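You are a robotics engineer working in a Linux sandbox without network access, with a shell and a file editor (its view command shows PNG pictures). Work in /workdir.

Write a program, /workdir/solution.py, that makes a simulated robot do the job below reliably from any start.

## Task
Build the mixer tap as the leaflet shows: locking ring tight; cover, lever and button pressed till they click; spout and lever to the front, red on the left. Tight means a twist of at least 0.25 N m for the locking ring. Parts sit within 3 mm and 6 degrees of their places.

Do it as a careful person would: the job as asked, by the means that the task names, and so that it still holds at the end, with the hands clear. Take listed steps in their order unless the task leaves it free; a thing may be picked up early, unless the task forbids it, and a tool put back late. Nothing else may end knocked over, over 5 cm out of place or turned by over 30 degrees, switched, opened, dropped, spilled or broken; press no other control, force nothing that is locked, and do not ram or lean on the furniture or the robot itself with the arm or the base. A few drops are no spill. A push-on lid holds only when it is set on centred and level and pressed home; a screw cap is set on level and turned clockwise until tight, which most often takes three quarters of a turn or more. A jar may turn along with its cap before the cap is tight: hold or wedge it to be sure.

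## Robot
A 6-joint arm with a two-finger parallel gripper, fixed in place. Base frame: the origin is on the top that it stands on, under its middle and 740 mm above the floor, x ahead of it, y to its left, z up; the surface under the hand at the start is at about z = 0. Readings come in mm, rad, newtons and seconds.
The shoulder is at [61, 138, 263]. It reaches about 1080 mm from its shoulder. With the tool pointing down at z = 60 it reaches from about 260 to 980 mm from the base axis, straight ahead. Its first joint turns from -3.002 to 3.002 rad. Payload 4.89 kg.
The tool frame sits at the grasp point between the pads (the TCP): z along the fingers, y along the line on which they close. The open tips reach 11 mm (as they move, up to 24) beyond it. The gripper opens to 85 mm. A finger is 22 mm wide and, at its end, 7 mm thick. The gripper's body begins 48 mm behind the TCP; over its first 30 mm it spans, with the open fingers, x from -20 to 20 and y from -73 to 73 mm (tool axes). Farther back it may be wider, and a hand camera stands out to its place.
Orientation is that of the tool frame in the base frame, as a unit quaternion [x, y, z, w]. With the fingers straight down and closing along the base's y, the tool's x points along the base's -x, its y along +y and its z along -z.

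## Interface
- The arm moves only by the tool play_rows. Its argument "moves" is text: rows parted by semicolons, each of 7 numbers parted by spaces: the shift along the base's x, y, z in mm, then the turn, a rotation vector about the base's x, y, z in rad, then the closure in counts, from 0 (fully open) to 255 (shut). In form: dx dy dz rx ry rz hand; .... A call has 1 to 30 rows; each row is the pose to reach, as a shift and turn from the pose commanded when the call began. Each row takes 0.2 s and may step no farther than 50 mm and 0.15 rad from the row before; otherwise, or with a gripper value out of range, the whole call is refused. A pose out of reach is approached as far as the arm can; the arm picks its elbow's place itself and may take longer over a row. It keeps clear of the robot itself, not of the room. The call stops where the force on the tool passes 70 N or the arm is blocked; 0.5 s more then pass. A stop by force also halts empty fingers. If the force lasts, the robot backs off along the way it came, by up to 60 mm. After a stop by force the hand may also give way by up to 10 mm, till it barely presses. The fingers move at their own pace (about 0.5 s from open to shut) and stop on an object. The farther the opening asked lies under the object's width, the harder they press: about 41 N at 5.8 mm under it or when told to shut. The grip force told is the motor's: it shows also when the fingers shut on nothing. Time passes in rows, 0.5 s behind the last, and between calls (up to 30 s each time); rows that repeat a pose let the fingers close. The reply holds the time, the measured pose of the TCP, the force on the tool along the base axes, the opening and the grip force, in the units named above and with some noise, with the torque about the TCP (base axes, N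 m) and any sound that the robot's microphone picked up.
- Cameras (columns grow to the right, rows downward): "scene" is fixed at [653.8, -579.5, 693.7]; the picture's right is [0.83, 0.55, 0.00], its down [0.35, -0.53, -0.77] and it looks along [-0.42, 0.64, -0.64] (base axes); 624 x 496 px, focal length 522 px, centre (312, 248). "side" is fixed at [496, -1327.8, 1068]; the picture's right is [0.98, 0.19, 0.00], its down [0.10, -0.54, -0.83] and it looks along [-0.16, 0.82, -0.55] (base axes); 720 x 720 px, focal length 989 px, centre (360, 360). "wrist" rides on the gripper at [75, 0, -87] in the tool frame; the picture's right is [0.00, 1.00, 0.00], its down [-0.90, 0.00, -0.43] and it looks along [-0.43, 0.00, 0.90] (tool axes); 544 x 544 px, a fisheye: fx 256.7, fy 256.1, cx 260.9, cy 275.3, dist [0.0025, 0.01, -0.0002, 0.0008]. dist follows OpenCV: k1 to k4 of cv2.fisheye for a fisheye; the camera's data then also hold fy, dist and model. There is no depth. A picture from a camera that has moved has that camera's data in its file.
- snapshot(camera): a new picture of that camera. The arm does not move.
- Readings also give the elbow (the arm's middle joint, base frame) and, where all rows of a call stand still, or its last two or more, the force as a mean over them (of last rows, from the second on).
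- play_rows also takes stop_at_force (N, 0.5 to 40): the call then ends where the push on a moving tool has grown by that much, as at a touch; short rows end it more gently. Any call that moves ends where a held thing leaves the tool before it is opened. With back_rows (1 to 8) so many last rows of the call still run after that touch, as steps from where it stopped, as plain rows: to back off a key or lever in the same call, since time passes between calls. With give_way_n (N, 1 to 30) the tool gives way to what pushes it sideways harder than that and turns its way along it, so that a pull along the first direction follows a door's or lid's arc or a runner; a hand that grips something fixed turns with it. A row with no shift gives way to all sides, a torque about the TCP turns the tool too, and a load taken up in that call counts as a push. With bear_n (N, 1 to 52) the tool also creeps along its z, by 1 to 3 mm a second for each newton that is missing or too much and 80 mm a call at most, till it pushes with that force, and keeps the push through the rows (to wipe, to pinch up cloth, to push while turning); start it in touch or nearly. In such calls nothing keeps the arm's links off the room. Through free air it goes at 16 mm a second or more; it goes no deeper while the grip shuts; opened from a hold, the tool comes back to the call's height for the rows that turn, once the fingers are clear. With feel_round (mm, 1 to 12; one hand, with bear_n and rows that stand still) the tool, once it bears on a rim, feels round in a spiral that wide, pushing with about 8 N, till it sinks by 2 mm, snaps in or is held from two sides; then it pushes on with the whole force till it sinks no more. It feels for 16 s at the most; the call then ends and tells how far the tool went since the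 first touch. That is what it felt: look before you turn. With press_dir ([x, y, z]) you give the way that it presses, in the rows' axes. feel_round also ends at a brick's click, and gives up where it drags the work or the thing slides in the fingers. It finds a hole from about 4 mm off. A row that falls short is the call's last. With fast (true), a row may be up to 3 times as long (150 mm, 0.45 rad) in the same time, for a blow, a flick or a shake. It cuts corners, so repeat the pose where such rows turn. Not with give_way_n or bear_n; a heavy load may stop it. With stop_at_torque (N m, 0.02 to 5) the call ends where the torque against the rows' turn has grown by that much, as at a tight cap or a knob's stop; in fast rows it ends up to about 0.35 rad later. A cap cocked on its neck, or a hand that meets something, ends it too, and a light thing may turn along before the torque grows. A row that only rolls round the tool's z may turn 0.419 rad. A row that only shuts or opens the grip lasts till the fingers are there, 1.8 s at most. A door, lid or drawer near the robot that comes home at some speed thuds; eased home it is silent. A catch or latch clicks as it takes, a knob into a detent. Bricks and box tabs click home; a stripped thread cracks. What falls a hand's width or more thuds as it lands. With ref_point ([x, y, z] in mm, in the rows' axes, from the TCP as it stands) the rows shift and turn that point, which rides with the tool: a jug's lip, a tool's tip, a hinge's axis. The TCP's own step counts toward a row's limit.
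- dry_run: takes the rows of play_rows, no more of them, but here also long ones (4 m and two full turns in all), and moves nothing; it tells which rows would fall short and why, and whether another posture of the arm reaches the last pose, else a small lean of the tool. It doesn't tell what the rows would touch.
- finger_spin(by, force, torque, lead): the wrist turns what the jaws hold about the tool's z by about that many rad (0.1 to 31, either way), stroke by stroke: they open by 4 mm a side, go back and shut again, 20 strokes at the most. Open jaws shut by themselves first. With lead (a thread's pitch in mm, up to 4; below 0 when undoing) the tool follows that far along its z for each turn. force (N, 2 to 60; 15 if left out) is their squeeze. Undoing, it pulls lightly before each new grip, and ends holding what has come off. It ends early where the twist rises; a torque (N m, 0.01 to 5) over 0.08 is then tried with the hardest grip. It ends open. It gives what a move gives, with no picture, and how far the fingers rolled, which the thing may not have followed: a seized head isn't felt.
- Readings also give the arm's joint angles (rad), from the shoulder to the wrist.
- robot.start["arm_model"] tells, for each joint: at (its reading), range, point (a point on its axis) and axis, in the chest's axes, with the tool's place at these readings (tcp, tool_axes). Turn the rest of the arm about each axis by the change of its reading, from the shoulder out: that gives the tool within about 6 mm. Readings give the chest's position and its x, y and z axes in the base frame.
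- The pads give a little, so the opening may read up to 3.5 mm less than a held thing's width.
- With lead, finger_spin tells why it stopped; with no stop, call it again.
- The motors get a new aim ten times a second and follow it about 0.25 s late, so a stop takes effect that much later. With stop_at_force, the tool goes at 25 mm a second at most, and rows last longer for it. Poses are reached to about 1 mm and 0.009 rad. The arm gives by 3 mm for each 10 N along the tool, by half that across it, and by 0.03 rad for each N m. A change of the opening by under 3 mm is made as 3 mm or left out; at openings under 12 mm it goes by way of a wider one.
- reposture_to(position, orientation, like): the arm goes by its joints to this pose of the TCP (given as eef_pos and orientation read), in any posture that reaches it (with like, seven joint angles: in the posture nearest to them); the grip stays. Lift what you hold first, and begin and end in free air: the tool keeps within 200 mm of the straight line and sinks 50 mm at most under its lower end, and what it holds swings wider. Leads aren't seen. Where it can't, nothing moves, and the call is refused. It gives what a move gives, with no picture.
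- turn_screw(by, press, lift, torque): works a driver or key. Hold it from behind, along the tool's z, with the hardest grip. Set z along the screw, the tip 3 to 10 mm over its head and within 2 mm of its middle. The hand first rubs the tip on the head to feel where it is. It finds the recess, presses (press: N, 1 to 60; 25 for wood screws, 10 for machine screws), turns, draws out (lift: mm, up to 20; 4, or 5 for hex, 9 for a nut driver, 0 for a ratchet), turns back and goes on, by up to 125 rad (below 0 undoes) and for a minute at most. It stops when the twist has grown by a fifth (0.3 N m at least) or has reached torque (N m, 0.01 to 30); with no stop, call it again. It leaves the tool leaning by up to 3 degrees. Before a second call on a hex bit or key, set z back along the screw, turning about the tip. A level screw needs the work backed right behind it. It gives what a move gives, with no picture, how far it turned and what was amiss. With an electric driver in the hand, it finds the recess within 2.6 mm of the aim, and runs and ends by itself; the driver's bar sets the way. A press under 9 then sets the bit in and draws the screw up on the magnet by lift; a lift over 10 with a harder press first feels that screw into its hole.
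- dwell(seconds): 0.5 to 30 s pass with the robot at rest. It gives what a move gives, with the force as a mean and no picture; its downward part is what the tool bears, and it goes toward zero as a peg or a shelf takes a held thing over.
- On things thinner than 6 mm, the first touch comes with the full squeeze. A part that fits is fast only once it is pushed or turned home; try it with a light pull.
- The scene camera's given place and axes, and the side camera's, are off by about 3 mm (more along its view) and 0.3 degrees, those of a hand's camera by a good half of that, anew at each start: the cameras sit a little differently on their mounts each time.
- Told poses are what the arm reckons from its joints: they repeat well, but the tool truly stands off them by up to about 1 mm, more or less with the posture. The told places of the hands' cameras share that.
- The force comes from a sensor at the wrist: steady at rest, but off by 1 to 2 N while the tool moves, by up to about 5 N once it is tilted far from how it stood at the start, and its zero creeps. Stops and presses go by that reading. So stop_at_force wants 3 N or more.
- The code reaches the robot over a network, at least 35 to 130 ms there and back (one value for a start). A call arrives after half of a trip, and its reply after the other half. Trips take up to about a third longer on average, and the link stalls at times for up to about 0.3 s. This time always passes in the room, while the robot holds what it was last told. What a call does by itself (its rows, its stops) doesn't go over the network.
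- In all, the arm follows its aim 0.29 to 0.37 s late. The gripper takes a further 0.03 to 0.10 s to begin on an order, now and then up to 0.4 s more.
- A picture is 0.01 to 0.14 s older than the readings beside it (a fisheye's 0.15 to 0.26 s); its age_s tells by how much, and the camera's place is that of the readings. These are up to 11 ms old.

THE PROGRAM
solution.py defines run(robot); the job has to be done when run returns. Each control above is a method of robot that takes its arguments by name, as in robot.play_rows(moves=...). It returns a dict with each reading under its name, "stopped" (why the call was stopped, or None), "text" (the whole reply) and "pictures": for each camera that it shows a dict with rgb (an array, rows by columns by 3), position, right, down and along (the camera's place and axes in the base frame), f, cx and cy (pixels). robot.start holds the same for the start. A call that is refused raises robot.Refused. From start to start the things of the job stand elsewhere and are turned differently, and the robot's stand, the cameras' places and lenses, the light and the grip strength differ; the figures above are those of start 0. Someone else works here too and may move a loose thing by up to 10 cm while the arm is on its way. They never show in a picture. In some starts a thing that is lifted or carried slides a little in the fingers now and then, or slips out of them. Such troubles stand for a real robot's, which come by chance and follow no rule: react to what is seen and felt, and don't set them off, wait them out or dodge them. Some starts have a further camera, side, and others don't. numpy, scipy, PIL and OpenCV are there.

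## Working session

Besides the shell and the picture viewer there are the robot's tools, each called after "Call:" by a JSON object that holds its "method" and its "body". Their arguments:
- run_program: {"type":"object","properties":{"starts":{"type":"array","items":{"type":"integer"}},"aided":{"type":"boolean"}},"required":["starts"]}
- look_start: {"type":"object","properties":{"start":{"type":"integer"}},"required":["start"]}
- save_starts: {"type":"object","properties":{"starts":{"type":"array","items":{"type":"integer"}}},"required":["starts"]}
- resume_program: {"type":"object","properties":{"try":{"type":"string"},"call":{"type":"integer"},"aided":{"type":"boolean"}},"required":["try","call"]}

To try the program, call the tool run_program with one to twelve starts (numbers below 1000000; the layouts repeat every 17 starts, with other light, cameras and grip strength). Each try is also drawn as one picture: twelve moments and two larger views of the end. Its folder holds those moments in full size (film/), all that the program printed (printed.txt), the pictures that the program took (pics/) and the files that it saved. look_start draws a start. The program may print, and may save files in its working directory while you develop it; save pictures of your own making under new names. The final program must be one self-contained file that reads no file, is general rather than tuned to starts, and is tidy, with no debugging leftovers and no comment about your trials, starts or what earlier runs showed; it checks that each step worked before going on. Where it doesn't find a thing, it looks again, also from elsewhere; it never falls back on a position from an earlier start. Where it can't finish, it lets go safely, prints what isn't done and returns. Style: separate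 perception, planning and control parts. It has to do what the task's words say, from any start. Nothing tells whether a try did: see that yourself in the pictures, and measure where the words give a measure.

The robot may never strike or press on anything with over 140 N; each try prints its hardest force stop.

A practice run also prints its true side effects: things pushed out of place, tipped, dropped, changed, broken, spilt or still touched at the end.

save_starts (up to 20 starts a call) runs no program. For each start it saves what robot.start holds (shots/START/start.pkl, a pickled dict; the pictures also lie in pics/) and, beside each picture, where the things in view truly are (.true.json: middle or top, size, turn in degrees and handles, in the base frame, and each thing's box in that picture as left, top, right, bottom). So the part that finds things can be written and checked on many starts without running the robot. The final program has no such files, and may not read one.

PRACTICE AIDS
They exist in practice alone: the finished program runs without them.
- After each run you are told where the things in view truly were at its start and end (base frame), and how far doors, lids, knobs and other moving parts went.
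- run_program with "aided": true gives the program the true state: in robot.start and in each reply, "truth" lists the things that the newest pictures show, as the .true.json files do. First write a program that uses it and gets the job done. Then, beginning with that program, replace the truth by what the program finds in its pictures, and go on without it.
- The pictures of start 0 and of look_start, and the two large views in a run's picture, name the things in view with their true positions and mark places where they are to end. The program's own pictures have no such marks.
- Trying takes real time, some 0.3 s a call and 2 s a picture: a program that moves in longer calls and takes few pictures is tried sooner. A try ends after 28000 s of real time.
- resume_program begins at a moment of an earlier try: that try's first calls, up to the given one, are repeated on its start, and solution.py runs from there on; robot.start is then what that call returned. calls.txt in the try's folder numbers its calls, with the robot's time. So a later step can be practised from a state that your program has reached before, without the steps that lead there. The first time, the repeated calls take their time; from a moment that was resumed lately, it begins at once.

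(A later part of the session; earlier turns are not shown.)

```bash
cd /workdir; cat src/d_route.py src/e_plan.py
```

```text
# ------------------------------------------------------------------ planning: what is in the way
# Obstacles are upright columns, one row each: x, y, radius, height of the top.

FIRST_AXIS = np.array([60.0, 0.0])
WRIST_OFFSET = 131.0
LEAFLET_FOOT = 95.0
STAND = np.array([(x, y, 20, 100) for x in range(-100, 131, 23) for y in range(-195, 111, 17)
                  if x == 130 or y in (-195, 111)], float)


def columns(shape, pose):
    """Columns that enclose a part."""
    if tilt_of(pose) > FALLEN:
        return np.insert(apply(pose, hull(shape)), 2, 8, axis=1)
    spots = [(0, 0, shape.height, shape.radius)]
    if shape.bar_tip:
        length, half_width, z = shape.bar_tip
        spots += [(x, 0, z, half_width + 2) for x in np.linspace(shape.radius, length - 5, 9)]
    spots = np.array(spots, float)
    return np.insert(apply(pose, spots[:, :3]), 2, spots[:, 3], axis=1)


def leaflet_columns(body):
    """The leaflet leans back from a line behind the tap."""
    spots = apply(body, [(-LEAFLET_FOOT - back, side, min(20 + 2 * back, 270))
                         for back in range(0, 181, 20) for side in range(-290, 291, 29)])
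    return np.insert(spots, 2, 18, axis=1)


def is_free(place, body):
    """Whether the worktop at this place is clear of the leaflet and of the robot's stand."""
    ahead, beside, _ = apply(np.linalg.inv(body), place)
    return (ahead > -LEAFLET_FOOT or abs(beside) > 270) and clearance(place[None] * [1, 1, 0], STAND) > 10


def hand_points(opening):
    """Points on the underside of the fingers, the gripper's body and the camera, in the tool's frame."""
    half, tip = opening / 2, tip_reach(opening)
    profile = [(11, half, tip), (11, half + 7.5, tip), (11, half + 9, tip - 18), (14, half + 14, tip - 30),
               (19, half + 24, tip - 45), (19, half / 2 + 46, -35), (20, 63 + opening / 8.5, -48), (38, 20, -48)]
    points = [(x * along, y * side, z) for x, y, z in profile for along in (-1, 0, 1) for side in (-1, 1)]
    return np.array(points + [(x, y, -65) for x in (60, 100) for y in (-25, 0, 25)])


def load_points(shape):
    """Points of a part that is carried, with room for its bar to sag; no finger holds the lever's up."""
    points, sag = hull(shape), 1.2 if shape is LEVER else 0.25
    return np.vstack([points, points - sag * np.outer(np.maximum(points[:, 0] - shape.radius, 0), UP)])


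def first_joint(place):
    x, y = np.asarray(place)[:2] - FIRST_AXIS
    return np.arctan2(y, x) - np.arcsin(min(1.0, WRIST_OFFSET / np.hypot(x, y)))


def wrist_centre(tool):
    return apply(tool, -UP * 242)


def swept(tool, points):
    """These points of the tool, and points on the underside of the wrist's housings, in the base frame."""
    centre = wrist_centre(tool)
    across = unit(first_joint(centre) + np.pi / 2)
    link = np.cross(across, tool[:3, 2])
    inner = centre + 100 * link / np.linalg.norm(link)
    housings = np.array([centre + 80 * tool[:3, 2], centre, inner, inner - WRIST_OFFSET * across])
    shell = np.vstack([arc(45, -35, 6)[:, :3], -60 * UP])
    return np.vstack([apply(tool, points), (housings[:, None] + shell).reshape(-1, 3)])


def gaps(points, obstacles):
    """Level and upright distance from each point to each column."""
    level = np.linalg.norm(points[:, None, :2] - obstacles[:, :2], axis=2) - obstacles[:, 2]
    return level, points[:, None, 2] - obstacles[:, 3]


def clearance(points, obstacles):
    return np.maximum(*gaps(points, obstacles)).min()


def everywhere(height):
    """One column that covers the whole worktop."""
    return np.array([(0, 0, 5000, height)], float)


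def safe_height(pose, points, obstacles):
    """The lowest TCP height here at which these points of the tool pass over everything."""
    level, above = gaps(swept(pose, points), obstacles)
    return pose[2, 3] + np.max(14 - above[level < 28])


# ------------------------------------------------------------------ planning: routes

ROLL_LIMIT = 2.85
INNER_RADIUS = 295.0


def radius_of(place):
    return np.linalg.norm(np.asarray(place)[:2] - FIRST_AXIS)


def neutral_yaw(place):
    """The tool's heading at this place when the wrist's roll is in the middle of its range."""
    return first_joint(place) + np.pi


def ceiling(place):
    """How high the TCP may be here before the elbow leans back into the pole on the robot's stand."""
    forearm = np.sqrt(max(radius_of(place) ** 2 - WRIST_OFFSET ** 2, 0)) - 25
    return 439 - np.sqrt(392 ** 2 - forearm ** 2) if first_joint(place) > 0.42 and forearm < 392 else np.inf


def split_tool(pose):
    """The wrist's roll and the remaining lean (a rotation vector in tool axes) of a tool pose."""
    _, _, z, w = Rotation.from_matrix(pose[:3, :3] @ np.diag([1.0, -1.0, -1.0])).as_quat()
    yaw = 2 * np.arctan2(z, w)
    lean = Rotation.from_matrix(tool_pose((0, 0, 0), yaw)[:3, :3].T @ pose[:3, :3]).as_rotvec()
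    return wrap(neutral_yaw(pose[:3, 3]) - yaw), lean


def outward(place, distance):
    return place + np.append(place[:2] - FIRST_AXIS, 0) * distance / radius_of(place)


def leant_out(tool):
    """The tool's pose leant a little about the TCP, so that the wrist comes away from the robot's base."""
    place = tool[:3, 3]
    return nudge(np.r_[0, 0, 0, 0.12 * np.cross(UP, outward(place, 1) - place)], place) @ tool


def route(start, goal, points, obstacles):
    """Waypoints: straight up, over the obstacles and round the robot, straight down."""
    (roll0, lean0), (roll1, lean1) = split_tool(start), split_tool(goal)
    a, b = start[:3, 3], goal[:3, 3]
    length = np.linalg.norm((b - a)[:2])
    shares = np.linspace(0, 1, int(max(length / 25, abs(roll1 - roll0) / 0.25)) + 2)
    places = a + np.outer(shares, b - a)
    detours = 1.5 * length * np.minimum(shares, 1 - shares)

    def pose_at(place, share):
        level = tool_pose(place, neutral_yaw(place) - roll0 - (roll1 - roll0) * share)
        return level @ pose_of(axes=turn(lean0 + (lean1 - lean0) * share))

    for _ in range(3):
        floors = np.array([safe_height(pose_at(*at), points, obstacles) for at in zip(places, shares)])
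        floors = np.minimum(np.maximum.accumulate(floors), np.maximum.accumulate(floors[::-1])[::-1])
        for k, floor in enumerate(floors):
            while detours[k] > 5 and (radius_of(places[k]) < INNER_RADIUS or ceiling(places[k]) < floor):
                places[k], detours[k] = outward(places[k], 5), detours[k] - 5
    places[:, 2] = np.maximum(floors, np.minimum(places[:, 2], [ceiling(place) for place in places]))
    return [pose_at(*at) for at in zip(places, shares)] + [goal]


def blend(start, end, share):
    place = start[:3, 3] + (end[:3, 3] - start[:3, 3]) * share
    return pose_of(place, turn(turn_between(start, end) * share) @ start[:3, :3])


def in_steps(start, waypoints, step, swing=0.13):
    """The way through the waypoints, cut into poses no more than step and swing apart."""
    way = [start, *waypoints]
    sizes = [max(np.linalg.norm(b[:3, 3] - a[:3, 3]) / step, np.linalg.norm(turn_between(a, b)) / swing, 1e-6)
             for a, b in zip(way, way[1:])]
    ends = np.cumsum([0, *sizes])
    count = int(np.ceil(ends[-1]))
    spots = np.interp(np.arange(1, count) * ends[-1] / count, ends, np.arange(len(way)))
    return [blend(way[int(spot)], way[int(spot) + 1], spot % 1) for spot in spots] + [way[-1]]


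def viewpoints(target, height, turns=(0, -1, 1, -2, 2), setbacks=(75, 115, 155)):
    """Tool poses from which the hand camera sees the target; with a setback of 75 it is right above it."""
    for setback in setbacks:
        for angle in turns:
            yaw = neutral_yaw(target) + angle
            place = target - unit(yaw) * setback
            place = outward(place, max(INNER_RADIUS - radius_of(place), 0))
            yield tool_pose((*place[:2], max(min(height, ceiling(place)), 0.7 * height)), yaw)


# ------------------------------------------------------------------ planning: the steps and their grasps

ANY_WAY = np.arange(0, 360, 15) * DEG
CLEAR_OF_BAR = np.array([0, 15, -15, 30, -30, 180, 165, -165, 150, -150]) * DEG
OVER_BAR = np.array([90, 80, 100, -90, -80, -100]) * DEG  # one finger over the bar, so that it can't sag
ON_FLATS = np.array([0, 90, 180, 270]) * DEG


@dataclass(eq=False)
class Step:
    """One step of the leaflet. Heights are those of the part's underside, unless said otherwise."""
    shape: Shape
    width: float        # the opening read when the part is held
    tips: float         # the fingertips' height above the part's underside
    grips: np.ndarray   # headings of the tool, from the part's front, at which it can be held
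    entry: float        # the height at which it first meets the tap
    release: float      # the height at which it is let go
    seat: float         # the height at which it ends
    spread: float       # the opening at which the fingertips touch its top
    waist: tuple = ()   # where it is held when it has fallen over: x, z and the width there
    clicks: bool = False

    @property
    def opening(self):
        return self.width + 13

    @property
    def wide_opening(self):
        """The opening that goes round the part when it has fallen over."""
        return self.waist[2] + (26 if self.waist[0] else 18)

    @property
    def engaged(self):
        """How far short of the release it may stop and still be sure to be on the tap."""
        return 0.4 * (self.entry - self.release)

    @property
    def pads(self):
        """The middle of the pads' touch on the part, in the tool's frame."""
        return UP * (tip_reach(self.width) - (self.shape.height - self.tips) / 2)


STEPS = [
    Step(SLIP_RING, 53.0, 1.5, ANY_WAY, entry=105, release=51, seat=35, spread=45),
    Step(SPOUT, 52.0, 41.0, OVER_BAR, entry=105, release=43, seat=43, spread=46, waist=(0, 48, 52)),
    Step(CARTRIDGE, 9.2, 54.0, ON_FLATS, entry=105, release=75, seat=75, spread=0, waist=(0, 30, 36)),
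    Step(LOCKING_RING, 50.0, 8.0, ANY_WAY, entry=122, release=100, seat=96, spread=28, waist=(0, 12, 50)),
    Step(COVER, 58.5, 8.0, ANY_WAY, entry=121, release=97, seat=96, spread=28, waist=(0, 15, 58), clicks=True),
    Step(LEVER, 39.5, 8.0, CLEAR_OF_BAR, entry=147, release=132, seat=131, spread=0, waist=(38, 26.5, 14), clicks=True),
    Step(BUTTON, 17.9, 8.5, ANY_WAY, entry=159, release=152, seat=152, spread=0, waist=(0, 10, 18), clicks=True),
]
SPOUT_STEP, BUTTON_STEP = STEPS[1], STEPS[6]


def grip_on(step, yaw, lean):
    """The tool's pose in the part's frame when it holds the part."""
    pads = tool_pose(UP * (step.tips + 4 + 8 * abs(lean)), yaw, lean)
    return pads @ pose_of(UP * (4 - tip_reach(step.width)))


def way_to_turn(step, seat, swing, covered):
    """The tool's way that turns a seated part back by this angle, and the openings before and during it.

    The topmost part is held. Once other parts cover the spout, shut fingers push its bar from the side.
    """
    handle, openings = grip_on(step, step.grips[0], 0), (step.opening, step.width - 10)
    if covered:
        side = np.sign(swing)
        handle = tool_pose((50, 21.7 * side, 28), side * np.pi / 2, -0.5) @ pose_of(-UP * tip_reach(0))
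        openings, swing = (0, 0), swing + 0.18 * side
    return [seat @ upright((0, 0, 0), angle) @ handle for angle in np.linspace(swing, 0, 12)], openings


def sits_right(step, pose):
    """Whether a part at this pose in the tap body's frame only needs to be made fast."""
    askew = step.shape.keyed and abs(heading(pose)) > 6 * DEG
    return pose[2, 3] < step.release + step.engaged and tilt_of(pose) < 6 * DEG and not askew


def sameness(tool, failed):
    """The cost of a grasp for putting the fingers in much the same places as those that have failed."""
    return sum(25 * ramp(abs(tool[:3, 1] @ other[:3, 1]), 0.5, 1) * ramp(np.linalg.norm((tool - other)[:3, 3]), 14, 0)
               for other in failed)


def levelled(shape, pose):
    """The part's pose raised just off its support and set upright."""
    middle = apply(pose, UP * shape.height / 3)
    return upright(middle + UP * (2 + shape.radius * np.sin(tilt_of(pose)) - shape.height / 3), heading(pose))


def over_tap(step, held, body, height):
    """The tool's pose that has the held part on the tap's axis at this height, facing the front."""
    tool = body @ pose_of(UP * height) @ np.linalg.inv(held)
    if step.shape.keyed:
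        return tool
    return nudge(np.r_[0, 0, 0, UP * (heading(body) - heading(tool))], body[:3, 3]) @ tool


def grasps(step, pose, body, obstacles, failed):
    """Ways to hold the part, as tool poses in its frame; the roomiest and most upright come first."""
    options = []
    hand = hand_points(step.opening)
    for yaw in step.grips:
        for lean in (0, 0.2, -0.2, 0.4, -0.4, 0.55, -0.55):
            grip = grip_on(step, yaw, lean)
            at_tap = over_tap(step, np.linalg.inv(grip), body, step.seat)
            rolls = [abs(split_tool(tool)[0]) for tool in (pose @ grip, at_tap)]
            room = clearance(swept(pose @ grip, hand), obstacles)
            if max(rolls) < ROLL_LIMIT:
                cost = (60 * abs(lean) - min(room, 14) - 4 * min(room, 2) + 0.5 * rolls[0]
                        + 1.5 * abs(wrap(heading(at_tap) - heading(body))) + sameness(pose @ grip, failed))
                options.append((cost, grip))
    return [grip for _, grip in sorted(options, key=lambda option: option[0])]


# ------------------------------------------------------------------ planning: standing a fallen part up
# The part is taken with the hand leant one way and set down with it leant the other way. What is
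# upside down gets onto its side in one go and onto its feet in the next. The spout tips forward onto
# its bar, and the hand has to lean with it; so the bar is not left pointing at the robot.

BAR_FACES = np.array([turn([0, -13 * DEG, 0]) @ UP, (0, 1, 0)])
BAR_ROOTS = {SPOUT: (14, 41), LEVER: (16, 29)}  # the heights between which a bar is in a finger's way


def upside_down(pose):
    return tilt_of(pose) > 150 * DEG


def as_it_lies(step, pose):
    """The step with the waist that suits the way its part lies."""
    if step.shape is LEVER and upside_down(pose):
        return replace(step, waist=(0, 5, step.width))
    if step.shape is SPOUT and tilt_of(pose) < FALLEN:
        return replace(step, waist=(62, 33, 24))
    return step


def turning_axes(shape, pose):
    """The level axes about which a fallen part can be turned towards upright."""
    if upside_down(pose):
        return [unit(heading(pose) + angle) for angle in ((0, np.pi) if shape.bar_tip else ANY_WAY[::2])]
    axis = np.cross(pose[:3, 2], UP)
    return [axis / (np.linalg.norm(axis) + 1e-9)]


def waist_grips(step, pose, axis):
    """Tool poses that hold a fallen part so that it can be turned about this level axis, each with its cost."""
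    x, z, width = step.waist
    hand, ground = hand_points(width), lowest(pose, hull(step.shape))
    by_bar, (bar_bottom, bar_top) = x > 0, BAR_ROOTS.get(step.shape, (np.inf, np.inf))
    closing = min(BAR_FACES @ pose[:3, :3].T, key=lambda face: abs(face[2])) if by_bar else axis
    leans, slides = ([0], (-7, 0, 7)) if by_bar else (np.arange(-4, 5) * 0.2, (-6, -3, 0, 3, 6))
    for side, lean, slide, depth in product((-1, 1), leans, slides, (3, 5, 8)):
        tool = tool_pose(apply(pose, (x, 0, z)), np.arctan2(closing[1], closing[0]) + side * np.pi / 2, lean)
        tool = tool @ pose_of((slide, 0, depth - tip_reach(width)))
        fingers = apply(np.linalg.inv(pose) @ tool, hand[:12])[:, 2]
        on_bar = not by_bar and fingers.min() < bar_top and fingers.max() > bar_bottom
        if lowest(tool, hand) > ground + 1 and lowest(tool, hand[-6:]) > ground + 10 and not on_bar:
            yield 12 * abs(lean) - 2 * min(depth, 11 - abs(slide)), tool


def raised(step, pose, tool, axis):
    """The held part's pose turned up as far as the hand can set it down, with the cost of that."""
    outside, hand = hull(step.shape), hand_points(step.waist[2])
    hand[:, 2] += 6 * (hand[:, 2] < 0)
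    options = []
    for tilt in (0, 8, 16, 24, 30, 36, 42, 80, 90, 100, 110):
        turned = nudge(np.r_[0, 0, 0, axis * (tilt_of(pose) - tilt * DEG)], step.shape.middle(pose)) @ pose
        turned = shifted(turned, UP * (lowest(pose, outside) - lowest(turned, outside)))
        put = turned @ np.linalg.inv(pose) @ tool
        drop = max(lowest(pose, outside) + 1 - lowest(put, hand), 0)
        if tilt * DEG <= max(tilt_of(pose) - 0.5, 0) and drop < 10:
            options.append((0.6 * tilt + 3 * drop + 25 * max(2.1 - tilt_of(put), 0), shifted(turned, UP * drop)))
    return min(options, key=lambda option: option[0], default=(np.inf, pose))


def strain(tool, points, obstacles):
    """The cost of a leant pose of the tool: for things in the way, for the wrist's roll and for a tight elbow."""
    place = wrist_centre(tool) - UP * 242
    roll = abs(split_tool(pose_of(place, tool[:3, :3]))[0])
    room = clearance(swept(tool, points), np.vstack([obstacles, everywhere(-12)]))
    cramped = max(INNER_RADIUS + 30 - radius_of(place), 0) + max(place[2] + 80 - ceiling(place), 0)
    return 10 * max(8 - room, 0) + roll + 100 * max(roll - 2.3, 0) + 0.5 * cramped


def rightings(step, pose, places, obstacles, failed):
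    """Ways to stand a fallen part up at one of the places, best first: where the tool takes it and sets it down."""
    hand, outside, plans, options = hand_points(step.wide_opening), hull(step.shape), [], []
    for axis in turning_axes(step.shape, pose):
        for grip_cost, tool in waist_grips(step, pose, axis):
            cost, turned = raised(step, pose, tool, axis)
            plans.append((grip_cost + cost + strain(tool, hand, obstacles) + sameness(tool, failed), tool, turned))
    for cost, tool, turned in sorted(plans, key=lambda plan: plan[0])[:12]:
        held = np.linalg.inv(tool) @ pose
        points = np.vstack([hand, apply(held, outside)])
        for spin, place in product(spun(step.shape, turned, ANY_WAY[::2]), places):
            foot = np.append(apply(spin, UP * step.shape.height / 2)[:2], lowest(pose, outside))
            put = shifted(spin, place - foot) @ np.linalg.inv(held)
            swing = abs(split_tool(put)[0] - split_tool(tool)[0])
            inward = max(spin[:3, 0] @ (place - outward(place, 1)), 0) * (step.shape is SPOUT)
            options.append((cost + swing + 40 * inward + strain(put, points, obstacles), tool, put))
    return [(tool, put) for cost, tool, put in sorted(options, key=lambda option: option[0]) if cost < np.inf]
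```

```bash
cd /workdir; cat src/f_arm.py; sed -n 1,260p src/g_job.py
```

```text
# ------------------------------------------------------------------ control: the arm

GIVE = 0.3  # mm that the arm yields for each newton along the tool


class Setback(Exception):
    """A step went wrong and has to be begun again."""


class GiveUp(Exception):
    """The job can't be finished."""


class Arm:
    """Absolute moves on top of play_rows; keeps track of the commanded pose."""

    def __init__(self, robot):
        self.robot = robot
        self.reading = robot.start
        self.adopt_measured()
        self.asked = self.width
        self.free_force = 0.0
        self.clicked = False    # whether a catch was heard to take, and not to let go since

    @property
    def closure(self):
        """The gripper's counts for the opening asked."""
        return int(round(np.interp(self.asked, [0, 17.9, 35.3, 52.1, 65.2, 85.1], [255, 200, 150, 100, 60, 0])))

    @property
    def measured(self):
        return pose_of(self.reading["eef_pos"], Rotation.from_quat(self.reading["orientation"]).as_matrix())

    @property
    def width(self):
        return self.reading["grip_width"]

    @property
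    def z(self):
        return self.reading["eef_pos"][2]

    @property
    def push(self):
        """How hard the tool presses down."""
        return self.reading["wrist_force"][2] - self.free_force

    @property
    def heard(self):
        return " ".join(text for text in self.reading["text"].splitlines() if text.startswith("heard"))

    @property
    def cramped(self):
        """Whether the last move fell short to keep the arm clear of itself."""
        return "would meet the robot" in self.reading["text"]

    def holds(self):
        return self.reading["gripper_force"] > 5 and self.width > max(self.asked + 4, 3)

    def note(self, reply):
        self.reading = reply
        last = max(("snap", "click", "pop"), key=self.heard.rfind)
        if last in self.heard:
            self.clicked = last != "pop"
        extra = [t for t in reply['text'].splitlines() if not t.startswith(('time_s', 'eef_pos', 'orientation', 'wrist_force', 'moment', 'grip_width', 'gripper_force', 'joint', 'elbow', 'chest', 'mean', 'picture', 'truth'))]  # DBG
        log('      t%.0f %s F%s w%.1f %s' % (reply['time_s'], np.round(reply['eef_pos'], 1), np.round(reply['wrist_force'], 1), self.width, ' / '.join(extra).replace('the commanded pose now lies on the row', '').replace('the force on the tool changed by as much as was asked', 'FORCE')[:200]))  # DBG
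        return reply

    def adopt_measured(self):
        self.pose, self.samples = self.measured, 0

    def rows(self, poses):
        return "; ".join(
            "%.2f %.2f %.2f %.5f %.5f %.5f %d"
            % (*(pose[:3, 3] - self.pose[:3, 3]), *turn_between(self.pose, pose), self.closure)
            for pose in poses)

    def send(self, poses, **options):
        """One call; False if it was stopped."""
        reply = self.note(self.robot.play_rows(moves=self.rows(poses), **options))
        self.pose = poses[-1]
        return not reply["stopped"]

    def play(self, poses):
        """Runs through the poses in free air; False if the arm was stopped or fell short."""
        for first in range(0, len(poses), 15):
            arrived = self.send(poses[first:first + 15])
            off = np.linalg.norm(self.measured[:3, 3] - self.pose[:3, 3])
            if not arrived or off > 4 or np.linalg.norm(turn_between(self.pose, self.measured)) > 0.03:
                self.adopt_measured()
                return False
            self.samples = min(self.samples + 1, 5)
            self.pose = blend(self.pose, self.measured, 1 / self.samples)
        return True

    def follow(self, waypoints, step=36.0):
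        return self.play(in_steps(self.pose, waypoints, step) + [waypoints[-1]])

    def settle(self, pose):
        """A short move that ends exactly at the pose, also after the tool was pushed aside."""
        for _ in range(3):
            self.follow([pose], 6.0)
            if np.linalg.norm((self.measured - pose)[:3, 3]) < 0.9:
                break

    def reaches(self, *ways):
        """Whether the arm can go these ways, one after the other."""
        stride = sum(map(len, ways)) // (30 - 3 * len(ways)) + 1
        some = [pose for way in ways for pose in way[:-2:stride] + way[-2:]]
        return "every row is in reach" in self.robot.dry_run(moves=self.rows(some))["text"]

    def lower(self, z, force, step, along=UP):
        """In a straight line from free air down to this height; False if it met something or fell short."""
        self.free_force = self.reading["wrist_force"][2]
        poses = in_steps(self.pose, [at_height(self.pose, z, along)], step)
        for first in range(0, len(poses), 30):
            if not self.send(poses[first:first + 30], stop_at_force=force) or self.z > self.pose[2, 3] + 3.5:
                self.pose = at_height(self.pose, self.z - GIVE * max(self.push, 0), along)
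                return False
        return True

    def bear(self, force, rows=6, spin=0.0, **options):
        """Presses straight down with this force, perhaps turning, and then stops pressing."""
        poses = [self.pose @ upright((0, 0, 0), spin * (k + 1) / rows) for k in range(rows)]
        self.send(poses, bear_n=force, press_dir=[0, 0, -1], **options)
        pressed = self.z
        for _ in range(3):
            if self.push > 2.5:
                self.send([shifted(self.pose, UP * GIVE * self.push)] * 2)
        self.adopt_measured()
        return pressed

    def rise(self, z, step=15.0):
        """Straight up to this height, out of whatever the tool is touching."""
        return z <= self.pose[2, 3] or self.follow([at_height(self.pose, z)], step)

    def set_opening(self, opening):
        self.asked = opening
        self.send([self.pose] * 2)

    def spin(self, angle, torque, lead):
        """Screws what the jaws hold; tells how far it went and whether the torque was reached."""
        reply = self.note(self.robot.finger_spin(by=angle, force=30, torque=torque, lead=lead))
        self.adopt_measured()
        self.asked = self.width
        return abs(reply["fingers rolled"]), "torque asked" in (reply["stopped"] or "")

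    def picture(self, camera="wrist"):
        log('      picture')  # DBG
        reply = self.robot.snapshot(camera=camera)
        for t in reply.get('truth', []):  # DBG
            old = TRUTH.get(t['name']); TRUTH[t['name']] = t  # DBG
            if old and np.linalg.norm(np.subtract(t['centre'], old['centre'])) > 2.5: log('   TRUTH', t['name'], old['centre'], '->', t['centre'], 'yaw', old['yaw'], t['yaw'], 'tilt', t['tilt'])  # DBG
        return reply["pictures"][camera]


# ------------------------------------------------------------------ control: the job

LOOKOUT_HEIGHT = 350.0
PEG_TOP = 40.0
BOARD_PLACES = [(50, -290, 0), (50, 290, 0)]
OTHER_PLACES = [(60, 0, 0), (170, -150, 0), (170, 150, 0), (40, -430, 0), (40, 430, 0)]
SEARCH_LOOKS = [(250, SEEN), (190, FAINT)]  # the height, and the least score that is followed up
CLOSE_LOOKS = [  # turns and setbacks to choose from; then the scores that settle it, against and for
    ((0, -1, 1, -2, 2), (75, 115), 0, 1),
    ((0.8, -0.8, 0), (5, 145), 0.12, SURE),
    ((-1.5, 1.5, 0), (145, 5), 0.25, 0.48),
    ((2.2, -2.2, 1.4, -0.7), (40, 110), 0.35, 0.35)]
HOME = 2.5          # a part that stops within this height of its place is home
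ASKEW = 5 * DEG
TIGHT = 0.45        # N m
THREAD_LEAD = 1.5
TRIES = 12          # for each step


class Job:
    def __init__(self, robot):
        self.arm = Arm(robot)
        self.mount = np.eye(4)  # the correction of the hand camera's place
        self.body = None        # the tap body's pose
        self.fixtures = STAND
        self.loose = {}         # by name, the latest sighting of each part that lies about
        self.built = []
        self.load = None        # the held part's sighting, in the tool's frame
        self.source = None      # its sighting where it was picked up
        self.taken_at = None    # the tool's pose there
        self.lost_at = []       # where to look first for a part that has left the hand

    # ---- getting about

    def obstacles(self, without=None):
        things = [(seen.shape, seen.pose) for name, seen in self.loose.items() if name != without]
        if self.body is not None:
            things += [(BODY, self.body)] + [(step.shape, self.seat_of(step)) for step in self.built]
        return np.vstack([self.fixtures] + [columns(*thing) for thing in things])

    def airspace(self):
        """The obstacles for a journey: a loose part may have been moved to anywhere."""
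        tallest = max([PEG_TOP] + [BOARD_TOP + step.shape.height for step in STEPS if step not in self.built])
        return np.vstack([self.obstacles(), everywhere(tallest)])

    def seat_of(self, step):
        return self.body @ pose_of(UP * step.seat)

    def stack_height(self):
        return max([BODY.height] + [step.seat + step.shape.height for step in self.built])

    def hand_and_load(self):
        points = hand_points(self.arm.width)
        return np.vstack([points, apply(self.load.pose, load_points(self.load.shape))]) if self.load else points

    def way_to(self, goal):
        return route(self.arm.pose, goal, self.hand_and_load(), self.airspace())

    def go(self, goal):
        """Travels to the goal; where there is little room, the last way down is felt."""
        arm, way = self.arm, self.way_to(goal)
        tight = way[-2][2, 3] > goal[2, 3] + 1 and clearance(swept(goal, self.hand_and_load()), self.obstacles()) < 6
        arrived = arm.follow(way[:-1] if tight else way, 25.0 if self.load else 36.0)
        if not arrived or tight and not arm.lower(goal[2, 3], 5, 4.0):
            raise Setback("the arm was stopped on its way")

    def back_out(self, step=8.0):
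        """Straight up till the hand and its load are clear of everything."""
        arm = self.arm
        height = safe_height(arm.pose, self.hand_and_load(), self.airspace())
        return arm.rise(height, step) or arm.cramped and arm.send([leant_out(arm.pose)] * 2) and arm.rise(height, step)

    def view(self):
        return View(self.arm.picture(), self.mount)

    def view_from(self, poses):
        """A picture from the first of these poses that is in reach, if any is."""
        obstacles = np.vstack([self.obstacles(), everywhere(PEG_TOP)])
        for pose in poses:
            pose = at_height(pose, max(pose[2, 3], safe_height(pose, hand_points(85), obstacles)))
            if abs(split_tool(pose)[0]) < ROLL_LIMIT and self.arm.reaches(self.way_to(pose)):
                self.go(pose)
                return self.view()
        return None

    # ---- finding the tap body

    def lookouts(self):
        """Pictures of the whole worktop, from more and more places."""
        self.arm.rise(LOOKOUT_HEIGHT, 36.0)
        yield self.view()
        yield View(self.arm.picture("scene"))
        for bearing in (0.0, 0.7, -0.7, 1.3):
            place = np.append(FIRST_AXIS, LOOKOUT_HEIGHT) + 520 * unit(bearing)
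            view = self.view_from([tool_pose(place, neutral_yaw(place))])
            if view:
                yield view

    def find_body(self):
        for view in self.lookouts():
            guess = candidates(view, BODY, pose_of((450, 100, 0)), 650)[0]
            if match(view, BODY, guess[None])[0] > 0.25 and self.measure_body(guess[:3, 3]):
                self.fixtures = np.vstack([STAND, leaflet_columns(self.body)])
                return
            self.arm.rise(LOOKOUT_HEIGHT, 36.0)
        raise Setback("the tap body is not to be seen")

    def measure_body(self, place):
        """Looks at the body from several sides, which also tells how the hand camera sits."""
        self.body = None
        above = self.view_from(viewpoints(place, 300, setbacks=(40, 90)))
        seen = above and sighting([above], BODY, candidates(above, BODY, pose_of(place), 110)[0], STANDING)
        if not seen or seen.score < SEEN:
            return False
        self.body = seen.pose
        views = [self.view_from(viewpoints(seen.pose[:3, 3], height, [angle], [0]))
                 for angle, height in ((0.8, 220), (1.6, 150), (0, 150), (-1.6, 150))]
        views = [view for view in views if view]
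        if len(views) < 3:
            return False
        pose, mount = fit(views, BODY.edges, seen.pose, STANDING, mount_slack=MOUNT,
                          reaches=(7, 5, 3, 2, 1.5, 1.5), lowest_row=FINGER_ROW)
        log('body', pose[:3, 3].round(1), '%.1f' % (heading(pose) / DEG), mount[:3, 3].round(1), [round(float(match(view, BODY, pose[None])[0]), 2) for view in views])  # DBG
        if min(match(view, BODY, pose[None])[0] for view in views) < SEEN:
            return False
        self.body, self.mount = pose, mount
        return True

    def track_body(self, view):
        """Takes the body's place from its plate in this picture; tells how far it has moved."""
        seen = sighting([view], PLATE, self.body, STANDING)
        if seen.score < SURE:
            guess = candidates(view, PLATE, self.body, 115, np.arange(-24, 25, 4) * DEG)[0]
            elsewhere = sighting([view], PLATE, guess, STANDING)
            seen = elsewhere if elsewhere.score > max(seen.score + 0.13, 0.25) else seen
        log('   plate %.2f' % seen.score, delta(self.body, self.body, seen.pose, PLATE))  # DBG
        if seen.score < 0.13:
            raise Setback("the tap's plate is not to be seen")
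        moved = np.linalg.norm((seen.pose - self.body)[:2, 3])
        trust = 1 if moved > 2.5 else ramp(seen.score, SEEN, SURE)  # the load may hide much of the plate
        self.body = blend(self.body, seen.pose, trust)
        return moved

    # ---- finding the parts

    def has_room(self, seen):
        """Whether a part can be where it seems to be, or something else stands there."""
        others = [Sighting(COVER, self.body, 1.0), *self.loose.values()]
        return is_free(seen.middle, self.body) and not any(map(seen.overlaps, others))

    def survey(self):
        """Notes the parts that stand on the two boards."""
        found = []
        for place in apply(self.body, BOARD_PLACES):
            view = self.view_from(viewpoints(place, 250))
            for step in STEPS if view else []:
                if step in self.built: continue  # DBG
                found += sightings(view, step.shape, place, 200, step.shape.rests[:1])
            record('survey', view, shape='slip ring', place=place)  # DBG
        self.loose = tell_apart([one for one in found if one.score > SEEN and self.has_room(one)])
        log('survey', {s: (o.middle.round().astype(int).tolist(), round(o.score, 2)) for s, o in self.loose.items()})  # DBG

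    def leads(self, shape):
        """Sightings that may be the part: the last one, then those near by, then those from all over the worktop."""
        tried = [self.loose[shape.name]] if shape.name in self.loose else []
        yield from tried
        self.loose.pop(shape.name, None)
        near, self.lost_at = [one.middle for one in tried] + self.lost_at, []
        far = apply(self.body, BOARD_PLACES + OTHER_PLACES)
        for (height, least), place in [*product(SEARCH_LOOKS, near), *product(SEARCH_LOOKS, far)]:
            view = self.view_from(viewpoints(place, height))
            found = [rocked([view], one) for one in any_way(view, shape, place, 200)] if view else []
            found = [one for one in found if one.score > least and self.has_room(one)]
            if view: record('survey', view, shape=shape.name, place=place)  # DBG
            log('   search', shape.name, np.round(place), [(o.middle.round().astype(int).tolist(), round(tilt_of(o.pose) / DEG), round(o.score, 2)) for o in sorted(found, key=lambda o: -o.score)[:3]])  # DBG
            for _ in range(3):
                found = [one for one in found if not any(map(one.repeats, tried))]
                if found:
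                    tried.append(clearest(found))
                    yield propped_up(view, shape, tried[-1])

    def examine(self, shape, lead):
        """Looks closely at a lead; if the part is there, notes it and gives the pictures that show it."""
        views = []
        target = apply(lead.pose, (30, 0, shape.height)) if shape.bar_tip else lead.middle
        for turns, setbacks, too_low, enough in CLOSE_LOOKS:
            view = self.view_from(viewpoints(target, target[2] + (90 if shape.bar_tip else 70), turns, setbacks))
            views += [view] if view else []
            if view: record('spot', view, shape=shape.name, pose=lead.pose)  # DBG
            if view and len(views) > 1:
                seen = pinned_down(views, shape, lead)
                log('   spot', shape.name, '%.2f' % seen.score, seen.middle.round(1), 'tilt %.1f' % (tilt_of(seen.pose) / DEG), [round(float(match(v, seen.shape, seen.pose[None])[0]), 2) for v in views], delta(np.eye(4), lead.pose, seen.pose, shape))  # DBG
                if seen.score > enough:
                    self.loose[shape.name] = seen
                    return [view for view in views if match(view, seen.shape, seen.pose[None])[0] > 0.35]
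                if seen.score < too_low:
                    break
        return []

    def inspect(self, shape):
        """Finds a loose part, wherever it has got to; gives close pictures of it."""
        self.arm.asked = 85
        for lead in self.leads(shape):
            views = self.examine(shape, lead)
            if views:
                return views
        raise GiveUp(f"the {shape.name} is nowhere to be seen")

    def find_lug(self, views):
        """Looks round the cartridge till its lug shows; the new pictures are added to the views."""
        seen = self.loose[CARTRIDGE.name]
        for angle in (0.0, 2.1, -2.1, 1.0, -1.0, 2.7):
            view = self.view_from(viewpoints(seen.middle, seen.middle[2] + 45, [angle], [0, 30]))
            if view:
                views.append(view)
                seen = sighting(views, CARTRIDGE, seen.pose)
                pose = with_lug_in_front(views, seen.pose)
                if pose is not None:
                    self.loose[CARTRIDGE.name] = replace(seen, pose=pose)
                    return
        raise Setback("the cartridge's lug is not to be seen")

    # ---- taking a part

    def choose_grip(self, step, failed):
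        pose = self.loose[step.shape.name].pose
        for grip in grasps(step, pose, self.body, self.obstacles(without=step.shape.name), failed):
            tool = pose @ grip
            at_tap = over_tap(step, np.linalg.inv(grip), self.body, step.release)
            if self.arm.reaches(self.way_to(tool), route(tool, at_tap, hand_points(step.width), self.airspace())):
                log('   grip yaw %.0f lean %.0f room %.1f' % (heading(grip) / DEG, np.arccos(min(1, -grip[2, 2])) / DEG, clearance(apply(tool, hand_points(step.opening)), self.obstacles(step.shape.name))))  # DBG
                return grip
        if step.shape is SPOUT:
            self.stand_up(step, failed)
        raise Setback(f"the {step.shape.name} lay out of reach")

    def approach(self, step, failed):
        """Brings the hand over the standing part and makes sure that it is still there; gives the grip."""
        shape, before = step.shape, None
        for _ in range(6):
            views = self.inspect(shape)
            if self.loose[shape.name].fallen:
                self.stand_up(step, failed)
                continue
            if shape is CARTRIDGE:
                self.find_lug(views)
            seen, grip = self.loose[shape.name], self.choose_grip(step, failed)
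            self.go(shifted(seen.pose @ grip, UP * (shape.height - step.tips + 42)))
            views.append(self.view())
            now = sighting(views, shape, seen.pose)
            log('   above %.2f last %.2f' % (now.score, match(views[-1], shape, now.pose[None])[0]), now.middle.round(1), 'tilt %.1f' % (tilt_of(now.pose) / DEG), delta(np.eye(4), seen.pose, now.pose, shape))  # DBG
            record('above', views[-1], shape=shape.name, pose=now.pose)  # DBG
            glare = before is not None and before.distance(seen) < 2
            if match(views[-1], shape, now.pose[None])[0] > SEEN or glare:
                self.loose[shape.name] = settled(views, now)
                log('   settled %.2f' % self.loose[shape.name].score, delta(np.eye(4), now.pose, self.loose[shape.name].pose, shape))  # DBG
                return grip
            before = seen
```

```bash
cd /workdir; sed -n 261,603p src/g_job.py
```

```text
        raise Setback(f"the {shape.name} does not stay standing")

    def close_on(self, shape, tool, width, tolerance, failed):
        """Shuts the fingers on a loose part and takes it as the load."""
        arm = self.arm
        held = np.linalg.inv(arm.measured) @ self.loose[shape.name].pose
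        held[1, 3] += (np.linalg.inv(tool) @ arm.measured)[1, 3]
        arm.set_opening(width - 2)
        arm.set_opening(max(width - 10, 0))
        if abs(arm.width - width) > tolerance:
            failed.append(tool)
            raise Setback(f"the fingers did not close on the {shape.name}")
        self.source, self.taken_at = self.loose.pop(shape.name), arm.measured
        self.load = replace(self.source, pose=held)

    def take(self, step, failed):
        """Picks the part up; grasps that go wrong are noted in failed, so that others are tried next."""
        arm, shape = self.arm, step.shape
        grip = self.approach(step, failed)
        tool, axis = self.loose[shape.name].pose @ grip, self.loose[shape.name].pose[:3, 2]
        arm.asked = step.opening
        arm.follow([shifted(tool, axis * (shape.height - step.tips + 12))], 15.0)
        arm.lower(tool[2, 3] - min(1.5, step.tips - 1.5), 4, 3.0, axis)
        if arm.z > tool[2, 3] + HOME or arm.push > 3:
            failed.append(tool)
            raise Setback(f"the fingers met something beside the {shape.name}")
        arm.send([tool] * 2)
        self.close_on(shape, tool, step.width, 3, failed)
        held = self.load.pose
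        arm.follow([levelled(shape, arm.pose @ held) @ np.linalg.inv(held)], 4.0)
        self.check_load(step)
        if not self.back_out():
            raise Setback(f"the {shape.name} was not lifted")

    def choose_righting(self, step, failed):
        name, points = step.shape.name, hand_points(step.waist[2])
        seen = self.loose[name]
        board = min(apply(self.body, BOARD_PLACES), key=lambda place: np.linalg.norm(place - seen.middle))
        view = self.view_from(viewpoints(board, 250))
        places = bare_places(view, board, step.shape.radius + 12) if view else []
        for tool, put in rightings(step, seen.pose, places, self.obstacles(without=name), failed)[:100]:
            if self.arm.reaches(self.way_to(tool), route(tool, put, points, self.airspace())):
                return tool, put
        raise Setback(f"the fallen {name} is out of reach")

    def stand_up(self, step, failed):
        """Turns a fallen or tipped part towards upright and sets it down on a bare part of a board."""
        step = as_it_lies(step, self.loose[step.shape.name].pose)
        arm, shape, width = self.arm, step.shape, step.waist[2]
        tool, put = self.choose_righting(step, failed)
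        log('   stand up: pick lean %.0f put lean %.0f' % (180 - tilt_of(tool) / DEG, 180 - tilt_of(put) / DEG), 'tilt %.0f -> %.0f' % (tilt_of(self.loose[shape.name].pose) / DEG, tilt_of(put @ np.linalg.inv(tool) @ self.loose[shape.name].pose) / DEG), (np.linalg.inv(tool) @ self.loose[shape.name].pose @ (step.waist[0], 0, step.waist[1], 1)).round(1))  # DBG
        arm.asked = step.wide_opening
        self.go(shifted(tool, UP * (shape.radius + 35)))
        if not arm.lower(tool[2, 3] - 1, 4, 3.0) and arm.z > tool[2, 3] + 3:
            failed.append(tool)
            raise Setback(f"the fingers met something beside the {shape.name}")
        arm.send([at_height(tool, max(tool[2, 3], arm.z + 2))] * 2)
        self.close_on(shape, tool, width, 6, failed)
        self.go(shifted(put, UP * 25))
        arm.lower(put[2, 3] - 10, 3, 2.0)
        arm.set_opening(step.wide_opening)
        arm.follow([arm.pose @ pose_of(-UP * (shape.radius + 30))], 5.0)
        self.lost_at, self.load = [self.load.shape.middle(put @ self.load.pose)], None
        self.back_out()

    def check_load(self, step):
        if abs(self.arm.width - step.width) > 4:
            raise Setback(f"the {step.shape.name} has slipped out")

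    def let_go(self):
        """Puts a held part back where it came from, and lifts the open hand clear."""
        arm = self.arm
        if self.load and arm.holds():
            slid = self.source.pose[:3, 3] - (self.taken_at @ self.load.pose)[:3, 3]
            tool = shifted(self.taken_at, slid)
            self.back_out()
            for _ in range(3):
                if arm.follow(self.way_to(shifted(tool, UP * PEG_TOP)), 25.0):
                    break
            arm.lower(tool[2, 3] - 8, 5, 2.5)
            if self.load.shape is SPOUT and arm.z > tool[2, 3] + 12:
                arm.bear(9, feel_round=5)
            self.loose[self.load.shape.name], self.lost_at = self.source, [arm.pose[:3, 3]]
        elif self.load:
            self.lost_at = [(self.source.pose[:3, 3] + arm.pose[:3, 3]) / 2, arm.pose[:3, 3], self.source.pose[:3, 3]]
        self.load = None
        arm.set_opening(min(arm.width + 12, 85))
        self.back_out(15.0)

    # ---- putting it on the tap

    def line_up(self, step, slid_across):
        """Brings the held part over the tap, by pictures of both; gives the tool's pose at the release."""
        for _ in range(4):
            self.go(over_tap(step, self.load.pose, self.body, self.stack_height() + 18))
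            self.check_load(step)
            view, held = self.view(), self.load.pose
            moved = self.track_body(view)
            slide = np.cross(held[:3, 2], (0, 1, 0)) if slid_across else -held[:3, 2]
            self.load = in_hand(view, step.shape, self.arm.measured, held, step.pads, slide)
            if self.load.score < 0.3:
                self.load.pose = held
                raise Setback(f"the {step.shape.name} has turned in the fingers")
            goal = over_tap(step, self.load.pose, self.body, step.release)
            if not self.arm.reaches([at_height(goal, self.arm.z), goal]):
                raise Setback(f"the {step.shape.name} sits too crooked in the fingers")
            if moved < 10 and np.linalg.norm(turn_between(held, self.load.pose)) < 12 * DEG:
                break
        return goal

    def feed(self, step, goal):
        """Lowers the held part towards the goal, feeling for the way in; tells how far short it stays."""
        arm = self.arm
        arm.follow([shifted(goal, UP * (step.entry - step.release + 22))], 12.0)
        arm.follow([shifted(goal, UP * (step.entry - step.release + 6))], 8.0)
        log('   aim off', (arm.measured - goal)[:2, 3].round(2), 'goal z %.1f' % goal[2, 3])  # DBG
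        slides_down = step.shape is SLIP_RING
        free = arm.lower(goal[2, 3] - (0 if slides_down else 11), 6, 2.5)
        log('   lowered gap %.1f' % (arm.z - goal[2, 3]))  # DBG
        if free and not slides_down and not arm.clicked:
            raise Setback(f"the {step.shape.name} has not met the tap")
        for reach, near_enough in ((3, max(HOME, step.release - step.seat)), (5, step.engaged)):
            self.check_load(step)
            if not free and not arm.clicked and arm.z > goal[2, 3] + near_enough:
                arm.bear(12, feel_round=reach)
                log('   felt gap %.1f' % (arm.z - goal[2, 3]))  # DBG
        self.check_load(step)
        return 0.0 if arm.clicked else arm.z - goal[2, 3]

    def put_on(self, step):
        """Sets the held part on the tap and lets go of it there."""
        slid_across = False
        for _ in range(3):
            gap = self.feed(step, self.line_up(step, slid_across))
            if gap < step.engaged:
                self.arm.set_opening(step.opening)
                self.load, self.lost_at = None, [self.body[:3, 3]]
                return
            # Where the part stands on the rim, its height is known, so the next picture tells the rest.
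            miss = gap - (step.entry - step.release)
            slid_across = abs(miss) < 8
            if slid_across:
                self.load.pose = self.load.pose @ pose_of(-UP * miss)
            self.back_out()
        raise Setback(f"the {step.shape.name} does not go on")

    # ---- making it fast

    def touch_top(self, step):
        """Sets the fingertips on the part's top; tells how far above its place that is."""
        arm = self.arm
        height = step.seat + step.shape.height + tip_reach(step.spread)
        over = tool_pose((*self.body[:2, 3], height + 14), heading(arm.pose))
        arm.rise(over[2, 3])
        arm.asked = step.spread
        arm.settle(over)
        arm.set_opening(step.spread)
        arm.lower(height - 6, 5, 2.0)
        log('   top gap %.1f' % (arm.z - height))  # DBG
        return arm.z - height

    def is_fast(self, step):
        """Tries the part with a light pull."""
        arm, grip = self.arm, self.seat_of(step) @ grip_on(step, 0, 0)
        self.back_out()
        arm.set_opening(step.opening)
        self.go(grip)
        arm.set_opening(step.width - 10)
        fast = not arm.send(in_steps(grip, [shifted(grip, UP * 5)], 0.4), stop_at_force=4) and "pop" not in arm.heard
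        arm.adopt_measured()
        arm.set_opening(step.opening)
        log('   fast', fast)  # DBG
        return fast

    def press(self, step):
        """Presses the part home with the fingertips, unless it has clicked already."""
        arm = self.arm
        if step.clicks and arm.clicked:
            return
        gap = self.touch_top(step)
        if step.clicks:
            for force in (32, 45):
                if not arm.clicked and gap < 2 * HOME:
                    arm.bear(force, rows=12)
            log('   pressed, clicks', int(arm.clicked))  # DBG
            home = arm.clicked or gap < HOME and self.is_fast(step)
        else:
            if gap > HOME:
                arm.bear(12)
                gap = self.touch_top(step)
            home = gap < HOME
        if not home:
            self.lost_at = []
            self.loose[step.shape.name] = Sighting(step.shape, shifted(self.seat_of(step), UP * gap), 1.0)
            raise Setback(f"the {step.shape.name} is not home")

    def tighten(self, step):
        """Starts the locking ring on its thread and screws it down till it is tight."""
        arm = self.arm
        for _ in range(3):
            grip = self.body @ pose_of(UP * step.release) @ grip_on(step, 0, 0)
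            arm.set_opening(step.opening)
            arm.settle(grip)
            arm.set_opening(step.width - 10)
            arm.bear(6, spin=1.5, stop_at_torque=0.4)
            arm.set_opening(step.opening)
            arm.settle(grip)
            turned, tight = 0.0, False
            while not tight and turned < 40:
                angle, tight = arm.spin(25, TIGHT, THREAD_LEAD)
                turned += max(angle, 5)
            arm.set_opening(step.opening)
            log('   rolled %.1f' % turned, tight)  # DBG
            if self.touch_top(step) < HOME and tight:
                return
            self.look_at_tap(step.entry + step.shape.height + 45)
            if tight:
                arm.set_opening(step.opening)
                arm.settle(grip)
                arm.spin(-turned - 3, 2 * TIGHT, -THREAD_LEAD)
        raise GiveUp("the locking ring does not get tight")

    # ---- looking the tap over

    def look_at_tap(self, height, yaw=0.0):
        self.back_out(15.0)
        self.arm.asked = 85
        self.go(self.body @ tool_pose((0, 0, height), yaw))
        view = self.view()
        self.track_body(view)
        record('seated', view, shape=self.built[-1].shape.name if self.built else 'tap body', body=self.body)  # DBG
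        return view

    def side_views(self, height):
        """Pictures of the tap from two sides, where the lever doesn't hide the spout."""
        yaws = [yaw * DEG for yaw in (90, -90, 45, -45)]
        yaws = [yaw for yaw in yaws if abs(split_tool(self.body @ tool_pose((0, 0, 0), yaw))[0]) < ROLL_LIMIT]
        return [self.look_at_tap(height, yaw) for yaw in yaws[:2]]

    def is_in_place(self, step):
        """Looks for a part that has left the hand over the tap; tells whether it is in its place."""
        if not any(np.linalg.norm((place - self.body[:3, 3])[:2]) < 70 for place in self.lost_at):
            return False
        views = self.side_views(max(step.entry, self.stack_height()) + step.shape.height + 45)
        seen = on_tap(views, step.shape, self.seat_of(step), self.stack_height() + 4)
        log('   on tap %.2f' % seen.score, delta(self.body, self.seat_of(step), seen.pose, step.shape))  # DBG
        home = seen.score > SEEN and sits_right(step, np.linalg.inv(self.body) @ seen.pose)
        if seen.score > FAINT:
            self.lost_at = []
            if not home:
                self.loose[step.shape.name] = seen
        return home

    def swings(self, steps):
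        """How far these parts are turned from their places; infinite for what can't be seen."""
        views, swings = self.side_views(self.stack_height() + 60), {}
        for step in steps:
            finder = spout_on if step.shape is SPOUT else button_on
            seen = clearest(finder(view, self.seat_of(step)) for view in views)
            swings[step] = wrap(heading(seen.pose) - heading(self.body)) if seen.score > SEEN else np.inf
            log('   swing', step.shape.name, '%.2f %.1f' % (seen.score, wrap(heading(seen.pose) - heading(self.body)) / DEG))  # DBG
        return swings

    def turn_back(self, step, swing):
        """Turns a part that sits on the tap back by this angle."""
        arm = self.arm
        way, (before, during) = way_to_turn(step, self.seat_of(step), swing, step is not self.built[-1])
        arm.asked = before
        self.go(way[0] @ pose_of(-UP * 60))
        if arm.follow(way[:1], 8.0):
            arm.set_opening(during)
            arm.follow(way, 3.0)
        arm.set_opening(before)
        arm.follow([arm.pose @ pose_of(-UP * 60)], 15.0)
        if step.clicks:
            self.press(step)

    def straighten(self, steps, tolerance):
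        """Turns these parts on the tap till they face the front; gives the names of those that may not."""
        swings = dict.fromkeys(steps, np.inf)
        for goes_left in (3, 2, 1, 0):
            try:
                swings = self.swings(steps)
                if max(map(abs, swings.values())) < tolerance:
                    break
                for step, swing in swings.items():
                    if goes_left and tolerance <= abs(swing) < np.inf:
                        self.turn_back(step, swing)
            except Setback as setback:
                self.recover(setback)
        return [step.shape.name for step, swing in swings.items() if abs(swing) > ASKEW]

    # ---- the steps in their order

    def carry_out(self, step):
        failed = []
        for _ in range(TRIES):
            try:
                log('STEP', step.shape.name)  # DBG
                self.arm.clicked = False
                if not self.is_in_place(step):
                    self.take(step, failed)
                    self.put_on(step)
                if step.shape is LOCKING_RING:
                    self.tighten(step)
                elif step.shape is not SLIP_RING:  # the spout's height tells whether that is home
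                    self.press(step)
                self.built, self.lost_at = self.built + [step], []
                self.back_out(15.0)
                return
            except Setback as setback:
                self.recover(setback)
        raise GiveUp(f"the {step.shape.name} could not be fitted")

    def recover(self, setback):
        print(f"Trying again: {setback}.")
        log(f"Trying again: {setback}.")  # DBG
        self.let_go()

    def build(self):
        self.find_body()
        self.survey()
        for step in STEPS:
            self.carry_out(step)
            if step is SPOUT_STEP:
                self.straighten([step], 1.7 * DEG)
        askew = self.straighten([SPOUT_STEP, BUTTON_STEP], 2.7 * DEG)
        if askew:
            raise GiveUp(f"the {' and the '.join(askew)} may sit askew")


def run(robot):
    job = Job(robot)
    try:
        job.build()
        print("The tap is built.")
    except (Setback, GiveUp, robot.Refused) as trouble:
        job.let_go()
        missing = [step.shape.name for step in STEPS if step not in job.built]
        print(f"Stopped: {trouble}. Not done: {', '.join(missing) or 'the last check'}.")
    finally:  # DBG
        import pickle; pickle.dump(RECORD, open('log.pkl', 'wb')); open('log.txt', 'w').write('\n'.join(LOG) + '\n')  # DBG
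    job.arm.rise(min(280, ceiling(job.arm.pose[:3, 3])))
```

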